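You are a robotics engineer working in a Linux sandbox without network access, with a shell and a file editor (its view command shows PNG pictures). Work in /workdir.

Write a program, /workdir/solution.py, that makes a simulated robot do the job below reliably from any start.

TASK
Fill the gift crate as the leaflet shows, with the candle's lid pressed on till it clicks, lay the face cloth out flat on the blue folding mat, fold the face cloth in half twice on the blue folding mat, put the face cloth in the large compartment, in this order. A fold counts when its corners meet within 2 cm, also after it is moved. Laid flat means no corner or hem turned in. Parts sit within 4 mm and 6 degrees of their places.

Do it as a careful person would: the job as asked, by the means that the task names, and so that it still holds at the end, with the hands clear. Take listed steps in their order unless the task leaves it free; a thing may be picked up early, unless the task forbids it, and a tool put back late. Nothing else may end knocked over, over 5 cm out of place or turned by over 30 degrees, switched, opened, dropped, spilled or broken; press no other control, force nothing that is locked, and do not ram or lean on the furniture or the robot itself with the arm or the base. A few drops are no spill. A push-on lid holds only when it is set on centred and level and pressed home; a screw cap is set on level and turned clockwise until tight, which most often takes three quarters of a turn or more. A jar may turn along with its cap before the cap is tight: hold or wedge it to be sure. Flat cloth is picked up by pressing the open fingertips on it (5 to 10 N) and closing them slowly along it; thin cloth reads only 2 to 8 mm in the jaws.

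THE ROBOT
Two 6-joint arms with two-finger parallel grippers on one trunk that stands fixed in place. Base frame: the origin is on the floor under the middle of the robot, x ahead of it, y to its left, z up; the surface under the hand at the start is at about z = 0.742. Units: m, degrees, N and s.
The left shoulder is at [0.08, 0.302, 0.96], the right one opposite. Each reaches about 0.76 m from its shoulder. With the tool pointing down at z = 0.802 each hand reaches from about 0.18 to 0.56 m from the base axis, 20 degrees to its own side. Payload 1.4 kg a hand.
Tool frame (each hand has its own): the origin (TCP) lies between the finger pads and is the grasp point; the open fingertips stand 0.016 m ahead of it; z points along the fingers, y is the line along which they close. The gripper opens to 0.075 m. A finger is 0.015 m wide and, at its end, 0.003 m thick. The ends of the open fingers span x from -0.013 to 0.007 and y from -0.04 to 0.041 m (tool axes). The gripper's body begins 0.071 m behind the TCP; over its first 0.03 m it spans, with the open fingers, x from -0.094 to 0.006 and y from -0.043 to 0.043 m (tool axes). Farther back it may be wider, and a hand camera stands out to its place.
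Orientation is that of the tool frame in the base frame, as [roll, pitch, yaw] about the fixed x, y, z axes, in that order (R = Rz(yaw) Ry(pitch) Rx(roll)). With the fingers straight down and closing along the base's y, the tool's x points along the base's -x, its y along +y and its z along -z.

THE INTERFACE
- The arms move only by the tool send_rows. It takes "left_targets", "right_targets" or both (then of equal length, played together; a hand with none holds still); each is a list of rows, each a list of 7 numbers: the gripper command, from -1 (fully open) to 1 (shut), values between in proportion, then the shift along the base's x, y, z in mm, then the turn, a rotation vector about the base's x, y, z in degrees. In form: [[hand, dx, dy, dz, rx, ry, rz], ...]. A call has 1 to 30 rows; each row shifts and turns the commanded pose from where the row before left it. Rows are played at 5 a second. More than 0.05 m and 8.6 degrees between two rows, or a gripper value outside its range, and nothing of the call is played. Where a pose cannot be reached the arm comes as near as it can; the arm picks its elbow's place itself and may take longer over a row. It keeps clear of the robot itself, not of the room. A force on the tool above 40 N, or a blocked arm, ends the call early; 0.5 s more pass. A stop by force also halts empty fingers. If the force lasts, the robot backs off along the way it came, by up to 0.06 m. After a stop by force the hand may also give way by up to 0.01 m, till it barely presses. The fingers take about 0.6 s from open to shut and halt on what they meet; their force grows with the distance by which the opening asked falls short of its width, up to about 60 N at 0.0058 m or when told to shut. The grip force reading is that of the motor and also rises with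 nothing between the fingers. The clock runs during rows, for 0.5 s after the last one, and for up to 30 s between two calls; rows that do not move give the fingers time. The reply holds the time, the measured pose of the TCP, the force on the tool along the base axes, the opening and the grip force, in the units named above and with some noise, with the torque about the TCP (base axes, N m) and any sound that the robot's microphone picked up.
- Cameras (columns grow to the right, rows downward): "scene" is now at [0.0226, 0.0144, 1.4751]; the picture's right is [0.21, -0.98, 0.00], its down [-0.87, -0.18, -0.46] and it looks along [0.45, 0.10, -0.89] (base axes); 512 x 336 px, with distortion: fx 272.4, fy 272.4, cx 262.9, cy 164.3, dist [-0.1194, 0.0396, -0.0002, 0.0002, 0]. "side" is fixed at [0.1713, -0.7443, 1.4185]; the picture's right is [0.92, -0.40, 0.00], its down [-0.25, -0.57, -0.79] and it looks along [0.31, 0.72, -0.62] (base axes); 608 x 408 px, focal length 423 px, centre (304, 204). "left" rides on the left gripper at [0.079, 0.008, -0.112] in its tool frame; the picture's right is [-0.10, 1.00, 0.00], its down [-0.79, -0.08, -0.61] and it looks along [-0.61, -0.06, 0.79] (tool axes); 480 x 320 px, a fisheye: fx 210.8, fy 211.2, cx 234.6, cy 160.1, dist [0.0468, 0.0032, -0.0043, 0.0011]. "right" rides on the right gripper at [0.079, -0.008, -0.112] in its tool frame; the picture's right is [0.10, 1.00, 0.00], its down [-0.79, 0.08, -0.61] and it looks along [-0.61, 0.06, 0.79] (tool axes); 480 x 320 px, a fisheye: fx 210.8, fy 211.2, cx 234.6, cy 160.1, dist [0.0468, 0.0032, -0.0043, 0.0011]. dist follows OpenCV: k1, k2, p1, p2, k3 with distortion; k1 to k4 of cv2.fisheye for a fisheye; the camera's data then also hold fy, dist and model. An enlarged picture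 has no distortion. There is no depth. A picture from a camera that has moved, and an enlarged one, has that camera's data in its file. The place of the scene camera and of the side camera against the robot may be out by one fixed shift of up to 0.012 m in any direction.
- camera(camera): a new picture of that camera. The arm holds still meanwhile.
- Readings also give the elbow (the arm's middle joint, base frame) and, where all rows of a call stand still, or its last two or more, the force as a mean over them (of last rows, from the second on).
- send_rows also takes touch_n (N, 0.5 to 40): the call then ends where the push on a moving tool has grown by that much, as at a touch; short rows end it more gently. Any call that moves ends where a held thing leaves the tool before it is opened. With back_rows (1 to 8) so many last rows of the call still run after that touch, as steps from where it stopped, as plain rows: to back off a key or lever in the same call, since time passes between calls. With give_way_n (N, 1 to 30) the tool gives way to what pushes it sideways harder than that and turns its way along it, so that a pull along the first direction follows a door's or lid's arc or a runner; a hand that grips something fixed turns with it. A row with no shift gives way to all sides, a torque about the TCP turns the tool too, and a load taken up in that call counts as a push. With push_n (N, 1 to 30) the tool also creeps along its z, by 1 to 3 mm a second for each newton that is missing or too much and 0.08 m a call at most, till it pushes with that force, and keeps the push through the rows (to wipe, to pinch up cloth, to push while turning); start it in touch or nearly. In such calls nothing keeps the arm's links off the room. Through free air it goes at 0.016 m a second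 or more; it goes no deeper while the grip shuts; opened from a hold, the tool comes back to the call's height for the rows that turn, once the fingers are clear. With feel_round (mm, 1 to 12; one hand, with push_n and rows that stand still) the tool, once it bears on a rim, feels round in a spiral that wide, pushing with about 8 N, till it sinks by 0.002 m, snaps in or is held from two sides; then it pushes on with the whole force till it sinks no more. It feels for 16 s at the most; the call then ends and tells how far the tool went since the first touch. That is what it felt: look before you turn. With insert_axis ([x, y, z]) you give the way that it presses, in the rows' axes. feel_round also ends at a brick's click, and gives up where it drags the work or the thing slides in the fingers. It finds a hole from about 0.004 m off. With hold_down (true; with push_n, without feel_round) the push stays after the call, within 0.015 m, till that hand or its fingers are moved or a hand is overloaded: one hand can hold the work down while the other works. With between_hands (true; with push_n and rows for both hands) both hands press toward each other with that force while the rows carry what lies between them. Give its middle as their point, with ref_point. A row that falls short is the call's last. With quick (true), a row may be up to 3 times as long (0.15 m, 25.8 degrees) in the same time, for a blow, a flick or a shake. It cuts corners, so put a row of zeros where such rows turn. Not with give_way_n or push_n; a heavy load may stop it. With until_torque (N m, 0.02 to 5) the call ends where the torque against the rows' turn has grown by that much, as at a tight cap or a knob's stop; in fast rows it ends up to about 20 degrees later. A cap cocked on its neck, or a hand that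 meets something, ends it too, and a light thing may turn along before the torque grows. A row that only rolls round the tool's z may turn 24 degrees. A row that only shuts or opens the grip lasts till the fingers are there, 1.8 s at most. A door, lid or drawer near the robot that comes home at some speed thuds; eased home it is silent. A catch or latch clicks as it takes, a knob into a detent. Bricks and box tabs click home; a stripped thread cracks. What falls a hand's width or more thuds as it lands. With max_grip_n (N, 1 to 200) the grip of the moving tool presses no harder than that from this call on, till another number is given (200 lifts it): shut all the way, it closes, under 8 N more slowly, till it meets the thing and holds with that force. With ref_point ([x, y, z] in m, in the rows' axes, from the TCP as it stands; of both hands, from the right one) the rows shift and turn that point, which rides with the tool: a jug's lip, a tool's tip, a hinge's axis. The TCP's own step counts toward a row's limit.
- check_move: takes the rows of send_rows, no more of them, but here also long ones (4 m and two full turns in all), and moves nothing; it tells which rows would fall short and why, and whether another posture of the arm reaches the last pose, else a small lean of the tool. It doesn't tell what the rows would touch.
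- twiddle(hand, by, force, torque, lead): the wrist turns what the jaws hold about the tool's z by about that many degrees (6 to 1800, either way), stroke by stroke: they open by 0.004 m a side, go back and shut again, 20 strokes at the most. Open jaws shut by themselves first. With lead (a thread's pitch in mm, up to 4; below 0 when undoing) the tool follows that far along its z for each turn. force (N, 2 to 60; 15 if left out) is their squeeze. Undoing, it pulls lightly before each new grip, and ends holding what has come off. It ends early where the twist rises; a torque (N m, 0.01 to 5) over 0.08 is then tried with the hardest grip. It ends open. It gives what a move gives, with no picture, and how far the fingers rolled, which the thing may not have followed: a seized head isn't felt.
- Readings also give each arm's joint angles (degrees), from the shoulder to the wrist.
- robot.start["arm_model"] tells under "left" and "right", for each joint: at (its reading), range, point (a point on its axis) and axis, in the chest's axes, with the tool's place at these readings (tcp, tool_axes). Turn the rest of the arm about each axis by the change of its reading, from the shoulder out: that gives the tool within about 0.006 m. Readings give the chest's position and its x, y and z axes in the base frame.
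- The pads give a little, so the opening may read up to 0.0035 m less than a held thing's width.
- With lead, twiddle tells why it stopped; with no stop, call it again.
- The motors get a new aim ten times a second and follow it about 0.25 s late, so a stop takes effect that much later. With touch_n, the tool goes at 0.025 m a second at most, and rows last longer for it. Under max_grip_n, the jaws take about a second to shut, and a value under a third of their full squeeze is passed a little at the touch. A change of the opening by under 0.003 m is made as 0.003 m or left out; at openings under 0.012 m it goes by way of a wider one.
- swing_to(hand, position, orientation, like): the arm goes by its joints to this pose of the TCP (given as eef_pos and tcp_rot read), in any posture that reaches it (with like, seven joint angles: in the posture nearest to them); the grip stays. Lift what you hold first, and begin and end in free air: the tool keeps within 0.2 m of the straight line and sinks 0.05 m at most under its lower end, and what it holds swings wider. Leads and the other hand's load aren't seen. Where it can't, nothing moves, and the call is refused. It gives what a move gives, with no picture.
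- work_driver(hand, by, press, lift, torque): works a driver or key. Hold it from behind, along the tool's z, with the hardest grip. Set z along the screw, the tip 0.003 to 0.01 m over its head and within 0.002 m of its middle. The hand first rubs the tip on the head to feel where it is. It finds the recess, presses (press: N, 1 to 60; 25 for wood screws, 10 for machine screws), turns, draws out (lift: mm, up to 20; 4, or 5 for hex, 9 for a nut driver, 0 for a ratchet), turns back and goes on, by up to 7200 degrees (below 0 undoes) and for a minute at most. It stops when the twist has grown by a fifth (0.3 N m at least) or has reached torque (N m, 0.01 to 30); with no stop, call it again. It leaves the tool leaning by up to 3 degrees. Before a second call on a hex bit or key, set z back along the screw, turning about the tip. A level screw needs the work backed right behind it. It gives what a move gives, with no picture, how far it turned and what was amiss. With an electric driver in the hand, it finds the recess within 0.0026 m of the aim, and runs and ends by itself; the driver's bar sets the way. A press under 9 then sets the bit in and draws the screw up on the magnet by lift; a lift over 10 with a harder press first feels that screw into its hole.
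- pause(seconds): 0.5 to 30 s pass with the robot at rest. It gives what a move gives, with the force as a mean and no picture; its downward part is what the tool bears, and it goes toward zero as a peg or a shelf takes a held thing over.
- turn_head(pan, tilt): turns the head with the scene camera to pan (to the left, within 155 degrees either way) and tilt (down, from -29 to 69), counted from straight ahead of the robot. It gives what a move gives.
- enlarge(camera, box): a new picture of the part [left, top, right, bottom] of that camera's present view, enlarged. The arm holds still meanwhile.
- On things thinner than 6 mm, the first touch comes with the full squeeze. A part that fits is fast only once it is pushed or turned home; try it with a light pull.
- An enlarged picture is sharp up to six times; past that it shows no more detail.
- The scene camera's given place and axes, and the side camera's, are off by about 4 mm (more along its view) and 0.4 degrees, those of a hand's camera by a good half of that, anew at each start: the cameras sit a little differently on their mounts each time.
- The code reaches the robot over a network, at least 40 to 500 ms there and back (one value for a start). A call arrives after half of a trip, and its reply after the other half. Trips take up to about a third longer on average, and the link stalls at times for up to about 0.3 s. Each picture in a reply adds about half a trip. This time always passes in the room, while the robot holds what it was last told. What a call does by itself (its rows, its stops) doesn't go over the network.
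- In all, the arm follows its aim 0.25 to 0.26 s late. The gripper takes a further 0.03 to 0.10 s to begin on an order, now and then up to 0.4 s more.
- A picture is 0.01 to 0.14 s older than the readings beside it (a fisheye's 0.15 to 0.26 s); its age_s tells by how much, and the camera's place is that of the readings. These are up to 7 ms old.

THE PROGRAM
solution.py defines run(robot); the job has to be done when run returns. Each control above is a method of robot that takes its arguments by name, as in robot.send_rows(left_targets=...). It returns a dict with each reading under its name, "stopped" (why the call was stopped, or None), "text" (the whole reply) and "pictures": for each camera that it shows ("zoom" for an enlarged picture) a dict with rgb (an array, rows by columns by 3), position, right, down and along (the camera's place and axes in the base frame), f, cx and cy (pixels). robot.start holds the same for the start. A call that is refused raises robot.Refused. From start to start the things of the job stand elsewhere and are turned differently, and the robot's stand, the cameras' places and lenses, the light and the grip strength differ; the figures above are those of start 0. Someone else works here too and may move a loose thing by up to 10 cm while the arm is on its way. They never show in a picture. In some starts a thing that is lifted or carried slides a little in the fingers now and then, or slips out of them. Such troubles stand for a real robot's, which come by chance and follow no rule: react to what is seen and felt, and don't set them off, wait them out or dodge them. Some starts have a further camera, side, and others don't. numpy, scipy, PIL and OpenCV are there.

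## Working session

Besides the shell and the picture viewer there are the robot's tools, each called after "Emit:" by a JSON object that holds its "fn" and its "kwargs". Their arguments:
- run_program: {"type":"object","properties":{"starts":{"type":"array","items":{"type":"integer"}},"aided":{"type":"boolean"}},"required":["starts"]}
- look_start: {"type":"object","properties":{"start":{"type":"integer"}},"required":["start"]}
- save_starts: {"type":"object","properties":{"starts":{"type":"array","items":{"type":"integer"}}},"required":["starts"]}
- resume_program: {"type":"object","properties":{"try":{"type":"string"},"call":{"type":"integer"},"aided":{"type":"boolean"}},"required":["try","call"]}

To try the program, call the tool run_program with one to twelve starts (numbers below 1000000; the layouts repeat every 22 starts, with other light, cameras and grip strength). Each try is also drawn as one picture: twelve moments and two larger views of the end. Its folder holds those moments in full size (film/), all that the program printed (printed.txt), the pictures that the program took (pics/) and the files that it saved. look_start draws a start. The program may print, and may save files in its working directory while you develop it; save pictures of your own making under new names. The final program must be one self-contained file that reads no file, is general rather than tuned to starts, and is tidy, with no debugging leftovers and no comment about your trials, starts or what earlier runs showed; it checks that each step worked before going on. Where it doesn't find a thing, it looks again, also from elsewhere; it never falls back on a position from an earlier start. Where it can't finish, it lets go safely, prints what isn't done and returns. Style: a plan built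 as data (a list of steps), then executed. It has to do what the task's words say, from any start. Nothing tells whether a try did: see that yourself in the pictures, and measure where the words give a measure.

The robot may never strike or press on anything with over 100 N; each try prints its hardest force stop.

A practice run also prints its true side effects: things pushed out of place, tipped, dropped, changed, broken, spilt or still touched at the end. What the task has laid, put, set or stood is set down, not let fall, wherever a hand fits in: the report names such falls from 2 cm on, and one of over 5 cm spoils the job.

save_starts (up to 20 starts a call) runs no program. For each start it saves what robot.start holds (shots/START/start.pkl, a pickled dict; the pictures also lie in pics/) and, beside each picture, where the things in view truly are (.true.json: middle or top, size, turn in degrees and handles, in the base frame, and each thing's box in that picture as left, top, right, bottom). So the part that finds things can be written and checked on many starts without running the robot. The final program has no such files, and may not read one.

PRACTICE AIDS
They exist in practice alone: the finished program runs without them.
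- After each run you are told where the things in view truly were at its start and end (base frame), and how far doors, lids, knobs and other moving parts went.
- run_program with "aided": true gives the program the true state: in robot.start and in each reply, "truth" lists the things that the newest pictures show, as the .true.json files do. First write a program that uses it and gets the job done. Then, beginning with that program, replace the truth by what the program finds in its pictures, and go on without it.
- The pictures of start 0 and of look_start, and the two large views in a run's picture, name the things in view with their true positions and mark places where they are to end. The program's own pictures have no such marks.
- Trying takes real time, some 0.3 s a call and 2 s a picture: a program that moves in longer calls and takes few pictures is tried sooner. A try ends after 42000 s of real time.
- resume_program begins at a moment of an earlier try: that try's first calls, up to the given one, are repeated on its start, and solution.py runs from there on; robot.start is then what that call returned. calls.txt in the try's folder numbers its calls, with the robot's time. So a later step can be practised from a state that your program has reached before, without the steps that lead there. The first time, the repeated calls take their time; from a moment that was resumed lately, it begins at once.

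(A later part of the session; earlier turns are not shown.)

View /workdir/view/a.png

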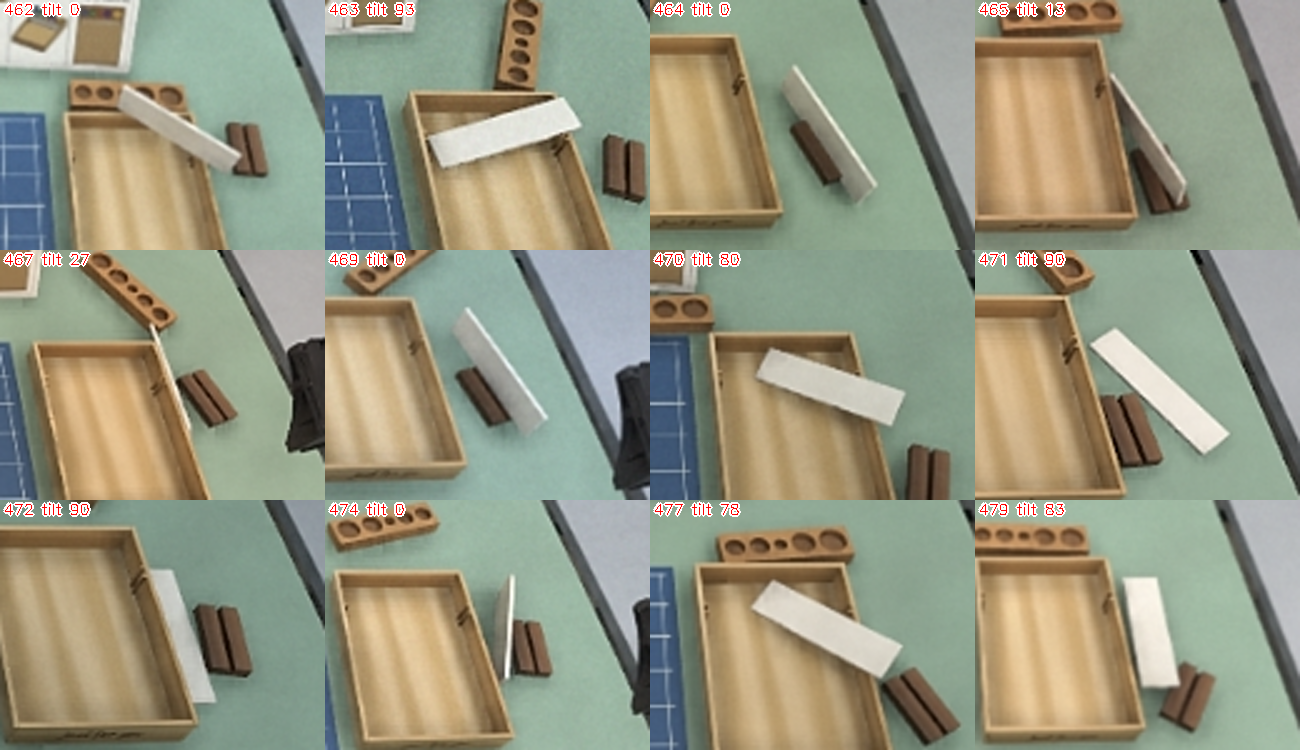

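```bash
cd /workdir; wc src/*.py; ls dev runs | head -80
```

```text
   211    881   7479 src/a_geom.py
   242   1245  10634 src/b_view.py
   308   2074  16039 src/c_parts.py
   248   1286  11874 src/d_rig.py
   309   2348  16729 src/e_plan.py
   166    956   8472 src/f_bench.py
   359   2287  19994 src/g_crate.py
   134    977   7989 src/h_outline.py
   506   3277  26541 src/i_cloth.py
    51    257   2140 src/j_main.py
  2534  15588 127891 total
dev:
__pycache__
appr.py
att.py
base.py
build.py
cal.pkl
cal0.py
cal1.py
cl.py
clothlog.py
col.py
corners.py
cq.py
cs.py
cv.py
cw.py
data.py
drops.py
dry.py
ed.py
ent.py
err35.pkl
est.py
exp1.py
exp2.py
f1.py
f1r.py
f2.py
f2p.py
fallback_032.py
fallen.py
fe.py
fe2.py
feat.py
flat.py
heaps.py
inbox.py
instr.py
jl.py
job.py
kp.py
kp2.py
lag.py
lag2.py
lag3.py
lag4.py
lagev.py
lagfit.npy
lagfit.pkl
lagfit.py
land.py
last.sh
lay.py
lg.sh
looks.py
meas.py
mkstate.py
mock.py
mockc.py
mont.py
mv.py
pics.py
recov.py
refit.py
rig.py
rp.py
seam.py
seq.py
show.py
slips.py
sp.py
spots.py
st.py
story.py
stub.py
stw.py
sum.sh
t.py
t2.py
```

```bash
cd /workdir; cat src/a_geom.py src/c_parts.py
```

```text
"""Packs the bath gift crate as its leaflet shows, then spreads, folds and stows the face cloth.

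The grid of the folding mat is the common frame: the head camera and both arms are calibrated
against it, and all poses below are in that frame (close to the base frame), in metres.
"""
from dataclasses import dataclass, replace
from functools import cache, partial
from itertools import product

import cv2
import numpy as np
from scipy import ndimage
from scipy.spatial import cKDTree

cv2.setNumThreads(1)

HANDS = ("left", "right")
SIDE = {"left": 1.0, "right": -1.0}
EX, EY, UP = np.eye(3)


class Failed(Exception):
    """A step did not work."""


# ---------------------------------------------------------------- poses

def rotation(vector):
    return cv2.Rodrigues(np.asarray(vector, float))[0]


def rotvec(matrix):
    return cv2.Rodrigues(np.ascontiguousarray(matrix))[0].ravel()


def about(axis, degrees):
    return rotation(np.radians(degrees) * np.asarray(axis, float))


def norm(vector):
    return np.sqrt(np.einsum("...i,...i", vector, vector))


def dot(a, b):
    return (a * b).sum(-1)


def unit(vector):
    vector = np.asarray(vector, float)
    return vector / (norm(vector)[..., None] + 1e-12)


def wrap(angle, period=360.0):
    return (angle + period / 2) % period - period / 2


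def bearing(vector):
    return np.degrees(np.arctan2(vector[1], vector[0]))


def direction(degrees):
    return np.array([np.cos(np.radians(degrees)), np.sin(np.radians(degrees)), 0.0])


def at_height(point, z):
    return np.array([point[0], point[1], z])


def orthonormal(matrix):
    u, _, vt = np.linalg.svd(matrix)
    return u @ vt


def attitude(heading, tilt=0.0, roll=0.0):
    """Tool axes with the fingers down, then tilted toward the heading and rolled about themselves."""
    return about(UP, heading) @ about(EY, -tilt) @ np.diag([-1.0, 1.0, -1.0]) @ about(UP, roll)


class Pose:
    """A rigid placement, or an array of them. pose @ pose chains two, pose(points) places points."""

    def __init__(self, p=(0, 0, 0), R=None):
        self.p = np.array(p, float)
        self.R = np.eye(3) if R is None else R

    def __matmul__(self, other):
        return Pose((self.R @ other.p[..., None])[..., 0] + self.p, self.R @ other.R)

    def __call__(self, points):
        return np.asarray(points, float) @ self.R.swapaxes(-1, -2) + (self.p[:, None] if self.p.ndim > 1 else self.p)

    def __getitem__(self, index):
        return Pose(self.p[index], self.R[index])

    def inv(self):
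        return Pose(-self.R.T @ self.p, self.R.T)

    def local(self, points):
        return (np.asarray(points, float) - self.p) @ self.R

    def shifted(self, offset):
        return Pose(self.p + offset, self.R)

    def raised(self, height):
        return self.shifted(UP * height)

    def at_height(self, z):
        return Pose(at_height(self.p, z), self.R)

    def nudged(self, twist):
        """Moved by a shift and a rotation vector, both in its own axes."""
        return Pose(self(twist[:3]), self.R @ rotation(twist[3:6]))

    def twist_to(self, other):
        return np.r_[self.local(other.p), rotvec(self.R.T @ other.R)]

    def toward(self, other, share):
        return self.nudged(share * self.twist_to(other))

    def angle_to(self, other):
        return np.degrees(norm(rotvec(self.R.T @ other.R)))

    @property
    def yaw(self):
        return bearing(self.R[:, 0])

    @property
    def lean(self):
        return np.degrees(np.arccos(np.clip(self.R[2, 2], -1, 1)))


def level(point, yaw=0.0):
    return Pose(point, about(UP, yaw))


def stack(poses):
    return Pose([pose.p for pose in poses], np.array([pose.R for pose in poses]))


# ---------------------------------------------------------------- arm kinematics

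class Chain:
    """Closed-form kinematics of one arm (yaw, three pitches, wrist yaw, roll), from its arm model.

    Joint values are in radians, counted from the posture in which the model was given.
    """

    STRAIGHT = np.cos(np.radians(15))

    def __init__(self, model, chest):
        used = [i for i, axis in enumerate(model["axis"]) if norm(axis) > 0.5]
        self.axes = unit(np.array(model["axis"])[used])
        self.points = np.array(model["point"])[used] + chest
        self.tool = Pose(np.array(model["tcp"]) + chest, orthonormal(np.array(model["tool_axes"]).T))
        self.limits = np.radians(np.array(model["range"])[used] - np.array(model["at"])[used, None])
        self.base = self.points[0]
        self.side = unit(at_height(self.axes[1], 0))
        self.axes[1:4] = self.side
        self.axes[5] = self.tool.R[:, 2] * np.sign(self.axes[5] @ self.tool.R[:, 2])
        self.out = np.cross(self.side, UP)
        roll_axis = self.tool.R[:, 2]
        wrist = self.points[5] + roll_axis * ((self.points[4] - self.points[5]) @ roll_axis)
        wrist -= self.side * ((wrist - self.base) @ self.side)
        self.points[4:] = wrist
        self.wrist = self.tool.local(wrist)
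        flat = (self.points[1:5] - self.base) @ (UP + 1j * self.out)
        self.shoulder, self.links = flat[0], np.diff(flat)

    def frames(self, q):
        """The tool's pose, and a point and the direction of each joint's axis."""
        R, t = np.eye(3), np.zeros(3)
        points, axes = np.empty((6, 3)), np.empty((6, 3))
        for i in range(6):
            points[i], axes[i] = R @ self.points[i] + t, R @ self.axes[i]
            R = R @ rotation(self.axes[i] * q[i])
            t = points[i] - R @ self.points[i]
        return Pose(t, R) @ self.tool, points, axes

    def forward(self, q):
        return self.frames(q)[0]

    def inverse(self, pose, zeros=0.0):
        """Joint values for the poses, and the least margin in degrees to a limit or a straight elbow."""
        wrist = pose.R @ self.wrist + pose.p - self.base
        out = unit(wrist * (1, 1, 0))
        side, plane, first_plane = np.cross(UP, out), UP + 1j * out, UP + 1j * self.out
        x, y, z = np.moveaxis(pose.R, -1, 0)
        x0, y0, z0 = self.tool.R.T
        pitch = np.angle(dot(z, plane) / (z0 @ first_plane))
        span = dot(wrist, plane) - self.shoulder - self.links[2] * np.exp(1j * pitch)
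        upper, fore = np.abs(self.links[:2])
        cosine = (abs(span) ** 2 - upper ** 2 - fore ** 2) / (2 * upper * fore)
        bend = np.arccos(np.clip(cosine, -1, self.STRAIGHT))
        lift = np.angle(span) - np.angle(upper + fore * np.exp(1j * bend))
        shoulder = lift - np.angle(self.links[0])
        elbow = lift + bend - np.angle(self.links[1]) - shoulder
        hinge0 = self.axes[4]
        hinge = (np.conj((hinge0 @ first_plane) * np.exp(1j * pitch))[..., None] * plane).real
        q = np.stack([np.arctan2(out @ self.side, out @ self.out) * self.axes[0, 2],
                      shoulder, elbow, pitch - shoulder - elbow,
                      (np.arcsin(np.clip(dot(z, side), -1, 1)) - np.arcsin(z0 @ self.side))
                      * np.sign(np.cross(hinge0, z0) @ self.side),
                      np.angle((hinge0 @ (x0 + 1j * y0)) / dot(hinge, x + 1j * y)) * np.sign(self.axes[5] @ z0)], -1)
        q = q - zeros
        return q, np.minimum(self.margin(q), np.degrees(0.7 * bend - 10 * np.maximum(cosine - self.STRAIGHT, 0)) - 10.5)

    def margin(self, q):
        return np.degrees(np.minimum(q - self.limits[:, 0], self.limits[:, 1] - q).min(-1))

    def clip(self, q):
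        return np.clip(q, self.limits[:, 0] + 0.003, self.limits[:, 1] - 0.003)


# ---------------------------------------------------------------- the parts

@dataclass
class Solid:
    """A box or an upright cylinder in its part's frame."""
    centre: np.ndarray
    half: np.ndarray
    round: bool

    def distance(self, points):
        off = np.abs(points - self.centre)
        off = np.stack([norm(off[..., :2]), off[..., 2]], -1) - self.half[1:] if self.round else off - self.half
        return norm(np.maximum(off, 0)) + np.minimum(off.max(-1), 0)

    def blocks(self, points, ends):
        """Whether the lines from the points to their ends pass through it."""
        start, step, half = points - self.centre, ends - points + 1e-12, self.half - 0.0004
        enter, leave = np.sort([(-half - start) / step, (half - start) / step], 0)
        if self.round:
            speed = norm(step[:, :2])
            nearest = -dot(start[:, :2], step[:, :2]) / speed ** 2
            miss = norm(start[:, :2] + nearest[:, None] * step[:, :2])
            within = np.sqrt(np.maximum(half[0] ** 2 - miss ** 2, 0)) / speed
            enter[:, 0], leave[:, 0] = nearest - within, nearest + within
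        return np.maximum(enter.max(1), 0) < np.minimum(leave.min(1), 1)

    def rim(self, end, spacing, ease=0.0):
        """Points round its top (end = 1) or bottom (end = -1), each with the edge's direction."""
        if self.round:
            angle = np.linspace(0, 2 * np.pi, int(2 * np.pi * self.half[0] / spacing) + 4, endpoint=False)
            out = np.c_[np.cos(angle), np.sin(angle), 0 * angle]
            return np.c_[self.centre + (out + end * UP) * (self.half - ease), np.cross(UP, out)]
        return np.concatenate([self.line((sign * out + end * UP) * self.half, along, spacing)
                               for out, along in ((EX, EY), (EY, EX)) for sign in (-1, 1)])

    def line(self, middle, along, spacing):
        count = int(2 * (self.half @ along) / spacing) + 6
        shares = (np.arange(count)[:, None] + 0.5) * 2 / count - 1
        return np.c_[self.centre + middle + shares * along * self.half, np.tile(along, (count, 1))]

    def sides(self, eye, spacing):
        """Points on its upright edges, or on the outline of its round wall as the eye sees it."""
        if self.round:
            toward = at_height(eye - self.centre, 0)
            angle = np.degrees(np.arccos(min(self.half[0] / norm(toward), 1)))
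            middles = [direction(bearing(toward) + sign * angle) for sign in (-1, 1)]
        else:
            middles = [a * EX + b * EY for a in (-1, 1) for b in (-1, 1)]
        return np.concatenate([self.line(middle * self.half, UP, spacing) for middle in middles])


def box(x, y, z, is_round=False):
    """A solid from its spans in millimetres; a single number is a half width."""
    low, high = np.transpose([span if np.ndim(span) else (-span, span) for span in (x, y, z)]) / 1000
    return Solid((low + high) / 2, np.abs(high - low) / 2, is_round)


def cylinder(radius, z, x=0.0):
    return box((x - radius, x + radius), radius, z, True)


def rings(radius, *heights):
    """Solids whose top edges are the borders of a label or a cap."""
    return [cylinder(radius, (0, z)) for z in heights]


@dataclass(eq=False)
class Part:
    """A rigid thing. Its frame stands at the middle of its foot.

    `drawn` are the solids whose edges show in pictures, `rims` those of which only the top edge shows.
    """
    name: str
    colour: str
    solids: list
    drawn: list = None
    rims: list = ()
    holes: list = ()
    pose: Pose = None
    seated_in: "Part" = None

    def __post_init__(self):
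        self.drawn = self.drawn or self.solids
        self.round = self.solids[0].round
        self.half = np.max([solid.centre + solid.half for solid in self.solids], 0) * (1, 1, 0.5)
        self.height = 2 * self.half[2]
        self.middle = UP * self.half[2]
        self.hull = np.concatenate([solid.rim(end, 0.008) for solid in self.drawn for end in (-1, 1)])[:, :3]

    def distance(self, points):
        local = self.pose.local(points)
        return np.max([np.min([solid.distance(local) for solid in self.solids], 0)]
                      + [-hole.distance(local) for hole in self.holes], 0)

    def resting(self, spot, turn):
        """Its pose when it rests on the spot, turned so."""
        return Pose(spot - at_height(turn @ self.middle, (self.hull @ turn[2]).min()), turn)

    def shows_yaw(self, pose):
        return not self.round or abs(pose.R[2, 2]) < 0.9

    def blocks(self, pose, points, ends):
        points, ends = pose.local(points), pose.local(ends)
        return np.any([solid.blocks(points, ends) for solid in self.solids], 0)

    def edges(self, pose, eye, others=(), shift=0.0):
        """Points on the edges that the eye sees, and their directions. The other things are taken to be off by the shift."""
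        spacing = norm(self.half) / 30
        ease = 0.0003 * self.round
        outline = np.concatenate([solid.rim(end, spacing, ease) for solid in self.drawn for end in (-1, 1)]
                                 + [solid.sides(pose.local(eye), spacing) for solid in self.drawn])
        if self.round:
            points = pose(outline[:, :3])
            outline = outline[~self.blocks(pose, points, 2 * points - eye)]
        edges = np.concatenate([outline] + [solid.rim(1, spacing) for solid in self.rims])
        points = pose(edges[:, :3])
        hidden = self.blocks(pose, points, eye)
        for other in others:
            hidden |= other.blocks(other.pose.shifted(shift), points, eye)
        return points[~hidden], edges[~hidden, 3:] @ pose.R.T


HOLDER_FLOOR = 0.005
CRATE_FLOOR = 0.006
COMPARTMENT = np.array([-0.034, 0, 0])

# for each item: its hole's place along the insert, and the hole's radius, in millimetres
HOLES = {"shower gel": (-74.2, 14.8), "lotion": (-38.6, 14.8), "lip balm": (-8.0, 9.8),
         "bath salts": (25.6, 17.8), "candle": (69.2, 19.8)}


def make_parts():
    bottle = [cylinder(14, (0, 60)), cylinder(9.3, (68, 82))]
    shoulder = [cylinder(13.9, (50, 64)), cylinder(11.5, (60, 69))]
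    candle = [cylinder(19, (0, 36))]
    walls = [solid for s in (-1, 1) for solid in (
        box((s * 131, s * 137), 102, (0, 46)), box(137, (s * 96, s * 102), (0, 46)),
        box((58.5, 62.5), (s * 91, s * 97), (0, 46)), box((69.5, 73.5), (s * 91, s * 97), (0, 46)))]
    return {part.name: part for part in (
        Part("crate", "wood", walls + [box(137, 102, (0, 6))], [box(137, 102, (0, 46))], [box(131, 96, (6, 46))]),
        Part("divider", "white", [box(95, 3, (0, 52))]),
        Part("insert", "cork", [box(94.5, 26, (0, 26))],
             rims=[cylinder(radius, (12, 26), x) for x, radius in HOLES.values()],
             holes=[cylinder(radius, (12, 60), x) for x, radius in HOLES.values()]),
        Part("shower gel", "blue", bottle + shoulder, bottle, rings(14, 21.5, 45.7)),
        Part("lotion", "green", bottle + shoulder, bottle, rings(14, 21.5, 45.7)),
        Part("lip balm", "orange", [cylinder(9, (0, 68))], rims=rings(9, 19.3, 41.5, 49.5)),
        Part("bath salts", "purple", [cylinder(17, (0, 62))], rims=rings(17, 20.1, 42, 49.8)),
        Part("candle", "gold", candle + [cylinder(17.6, (30, 44))], candle, [cylinder(16.4, (40, 44))]),
        Part("lid", "gold", [cylinder(19.6, (0, 12.7))]))}


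# ---------------------------------------------------------------- finding parts in pictures

@dataclass
class Sighting:
    """A fitted pose, the share of the part's visible edge points that bear it out, and how many there are."""
    pose: Pose
    quality: float
    points: int


def best_of(sightings):
    """The sighting that has the most evidence for it."""
    return max(filter(None, sightings), key=lambda sighting: (sighting.quality - 0.45) * sighting.points, default=None)


def doubt(across, height, lean, yaw):
    """Covariance of a shift in millimetres and a turn in degrees about a part's middle, in the room's axes."""
    return np.diag(np.r_[np.array([across, across, height]) / 1000, np.radians([lean, lean, yaw])] ** 2 + 1e-12)


def displaced(part, pose, twist):
    middle, turn = pose(part.middle), rotation(twist[3:])
    return Pose(turn @ (pose.p - middle) + middle + twist[:3], turn @ pose.R)


def edge_profiles(view, part, guess, twist, others, spread):
    """Searches across each visible edge of the part.

    Gives how a twist moves the edges, in pixels, and for every offset searched the way to the nearest edge seen.
    """
    pose = displaced(part, guess, twist)
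    points, along = part.edges(pose, view.pose.p, others, twist[:3] * bool(part.seated_in))
    pixels = view.project(points)
    keep = view.contains(pixels, 4) & ~view.lookup(view.fingers, pixels)
    points, along, pixels = points[keep], along[keep], pixels[keep]
    if len(points) < 20:
        return None, None
    tangent = unit(view.project(points + 1e-4 * along) - pixels)
    normal = tangent[:, ::-1] * (1, -1)
    per_shift = np.stack([dot(view.project(points + 1e-5 * e) - pixels, normal) / 1e-5 for e in np.eye(3)], 1)
    slope = np.c_[per_shift, np.cross(points - pose(part.middle), per_shift)]
    reach = int(min(3 * norm(slope @ spread).max(), 90)) + 5
    offsets = np.arange(-reach - 1, reach + 2)
    grid = (pixels[:, None] + offsets[:, None] * normal[:, None]).astype(np.float32)
    right, down = (cv2.remap(image, grid[..., 0], grid[..., 1], cv2.INTER_LINEAR) for image in view.gradients)
    strength, sideways = (norm(right * d[:, :1, None] + down * d[:, 1:, None]) for d in (normal, tangent))
    before, here, after = strength[:, :-2], strength[:, 1:-1], strength[:, 2:]
    peak = ((here > before) & (here >= after) & (here > view.grain) & (here > 2 * sideways[:, 1:-1])
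            & (here > 0.45 * ndimage.maximum_filter1d(here, 9)))
    places = offsets[1:-1] + (after - before) / (2 * np.maximum(2 * here - before - after, 1e-9))
    below = np.maximum.accumulate(np.where(peak, places, -1e3), 1) - offsets[1:-1]
    above = np.minimum.accumulate(np.where(peak, places, 1e3)[:, ::-1], 1)[:, ::-1] - offsets[1:-1]
    return slope, np.where(np.abs(below) < np.abs(above), below, above)


def best_twist(slope, gaps, spread):
    """Random search, coarse to fine, for the twist that brings most edges onto edges in the picture."""
    random = np.random.default_rng(0)
    rows = thin_out(np.arange(len(gaps)), 140)
    moves, reach, misses = (slope @ spread)[rows], gaps.shape[1] // 2, np.abs(gaps)
    best = np.zeros((1, 6))
    for size in (1.2, 0.5, 0.25, 0.12, 0.06):
        tries = np.r_[best, best[random.integers(len(best), size=900)] + size * random.normal(size=(900, 6))]
        at = np.clip(np.rint(tries @ moves.T).astype(int) + reach, 0, 2 * reach)
        tolerance = max(1.5, size * reach / 7)
        cost = np.minimum(misses[rows, at] / tolerance, 1).mean(1) + 0.004 * dot(tries, tries)
        best = tries[np.argsort(cost)[:15]]
    return spread @ best[0]


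def track(view, part, guess, uncertainty, others=()):
    """Fits the part's edges to the picture, starting from a guess with that covariance."""
    spread, twist = np.linalg.cholesky(uncertainty), np.zeros(6)
    others = [other for other in others if other is not part and other.pose is not None]
    for share, tolerance in ((1, 0), (0.3, 0), (0, 3.0), (0, 2.0), (0, 1.5), (0, 1.5)):
        slope, gaps = edge_profiles(view, part, guess, twist, others, spread * share)
        if slope is None:
            return Sighting(guess, 0.0, len(part.hull))
        if share:
            twist = twist + best_twist(slope, gaps, spread * share)
            continue
        gap = gaps[:, gaps.shape[1] // 2]
        blur = np.maximum(1, 0.00025 * norm(slope[:, :3]))
        weighted = slope.T * np.maximum(1 - (gap / (1.5 * tolerance * blur)) ** 2, 0) ** 2 / (1.5 * blur) ** 2
        prior = np.linalg.inv(uncertainty)
        twist = twist + np.linalg.solve(weighted @ slope + prior, weighted @ gap - prior @ twist)
    return Sighting(displaced(part, guess, twist), (np.abs(gap) < 1.3 * blur).sum() / (len(gap) + 10), len(gap))


# colours that may be mistaken for one another
LOOKALIKES = {"cork": ("wood",), "orange": ("wood", "cork"), "gold": ("wood", "cork", "gold"), "white": ("wood", "white")}


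def silhouette(view, points):
    mask = np.zeros(view.rgb.shape[:2], np.uint8)
    return cv2.fillConvexPoly(mask, cv2.convexHull(np.rint(view.project(points)).astype(np.int32)), 1) > 0


def resting_poses(part, fallen):
    """The ways in which the part may stand or lie on the table, with its middle over the origin."""
    if fallen:
        return [part.resting(UP * TABLE_Z, about(UP, yaw) @ about(EX, 90)) for yaw in range(0, 360, 12 if part.round else 8)]
    yaws = {"crate": range(-30, 31, 5), "divider": range(-90, 90, 6), "insert": range(-90, 90, 9)}
    return [level(UP * (TABLE_Z + HOLDER_FLOOR * (part.name == "divider")), yaw) for yaw in yaws.get(part.name, [0])]


def half_turns(part, pose, upright):
    """The pose, and the other poses that give the part about the same outline."""
    axes = {"crate": [], "divider": [], "lid": [], "insert": [UP, EX, EY]}.get(part.name, [EY])
    poses = [pose] + [displaced(part, pose, np.r_[0, 0, 0, np.pi * pose.R @ axis]) for axis in axes]
    return [pose for pose in poses if pose.lean < 45 or not upright]


def rough_poses(view, part, others, fallen):
    """Poses at which the part's outline fits a patch of its colour, best first."""
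    mask = view.mask(part.colour) & ~view.mask("table")
    for other in others:
        if other is not part and other.pose is not None and other.colour in LOOKALIKES.get(part.colour, ()):
            mask &= ~silhouette(view, other.pose(other.hull))
    count, labels, stats, centres = cv2.connectedComponentsWithStats(grow(mask, 5).astype(np.uint8))
    found = []
    for blob in 1 + np.argsort(-stats[1:, 4])[:12]:
        for rest in resting_poses(part, fallen):
            middle = rest(part.middle)
            spot = view.on_plane(centres[blob], middle[2])
            outline = view.project(rest(part.hull) + spot - middle) - centres[blob]
            outline = cv2.convexHull(np.rint(outline).astype(np.int32))
            area, size = cv2.contourArea(outline), np.abs(outline).max() + 6
            if norm(spot[:2]) > 1.05 or area < 12 or stats[blob, 4] < 0.15 * area:
                break
            inside = cv2.fillConvexPoly(np.zeros((2 * size + 1,) * 2, np.uint8), outline + size, 1) > 0
            ring = grow(inside, 11) & ~inside
            kernel = (inside / inside.sum() - ring / ring.sum()).astype(np.float32)
            left, top, width, height = stats[blob, :4]
            window = np.pad(mask, size)[top:top + height + 2 * size, left:left + width + 2 * size]
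            _, score, _, at = cv2.minMaxLoc(cv2.matchTemplate(window.astype(np.float32), kernel, cv2.TM_CCORR))
            if score > 0.2:
                found.append((score, rest.shifted(view.on_plane(np.add(at, (left, top)), middle[2]) - middle)))
    poses = []
    for _, pose in sorted(found, key=lambda item: -item[0]):
        if all(norm(pose(part.middle) - other(part.middle)) > 0.02 or abs(wrap(pose.angle_to(other), 180)) > 20 for other in poses):
            poses.append(pose)
    return poses[:3]


def spot(view, part, others, upright):
    """The best sighting of the part anywhere in the picture, upright or any way up; or None."""
    poses = rough_poses(view, part, others, False) + ([] if upright else rough_poses(view, part, others, True))
    sightings = [track(view, part, pose, doubt(6, 1, 0, 5 * part.shows_yaw(pose)), others)
                 for rough in poses for pose in half_turns(part, rough, upright)]
    sightings = [sighting for sighting in sightings if view.contains(view.project(sighting.pose(part.hull))).mean() > 0.85]
    for twin in (other for other in others if other.colour == part.colour and other is not part):
        sightings = [sighting for sighting in sightings if np.median(twin.distance(sighting.pose(part.hull))) > 0.015]
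    return best_of(sightings)
```

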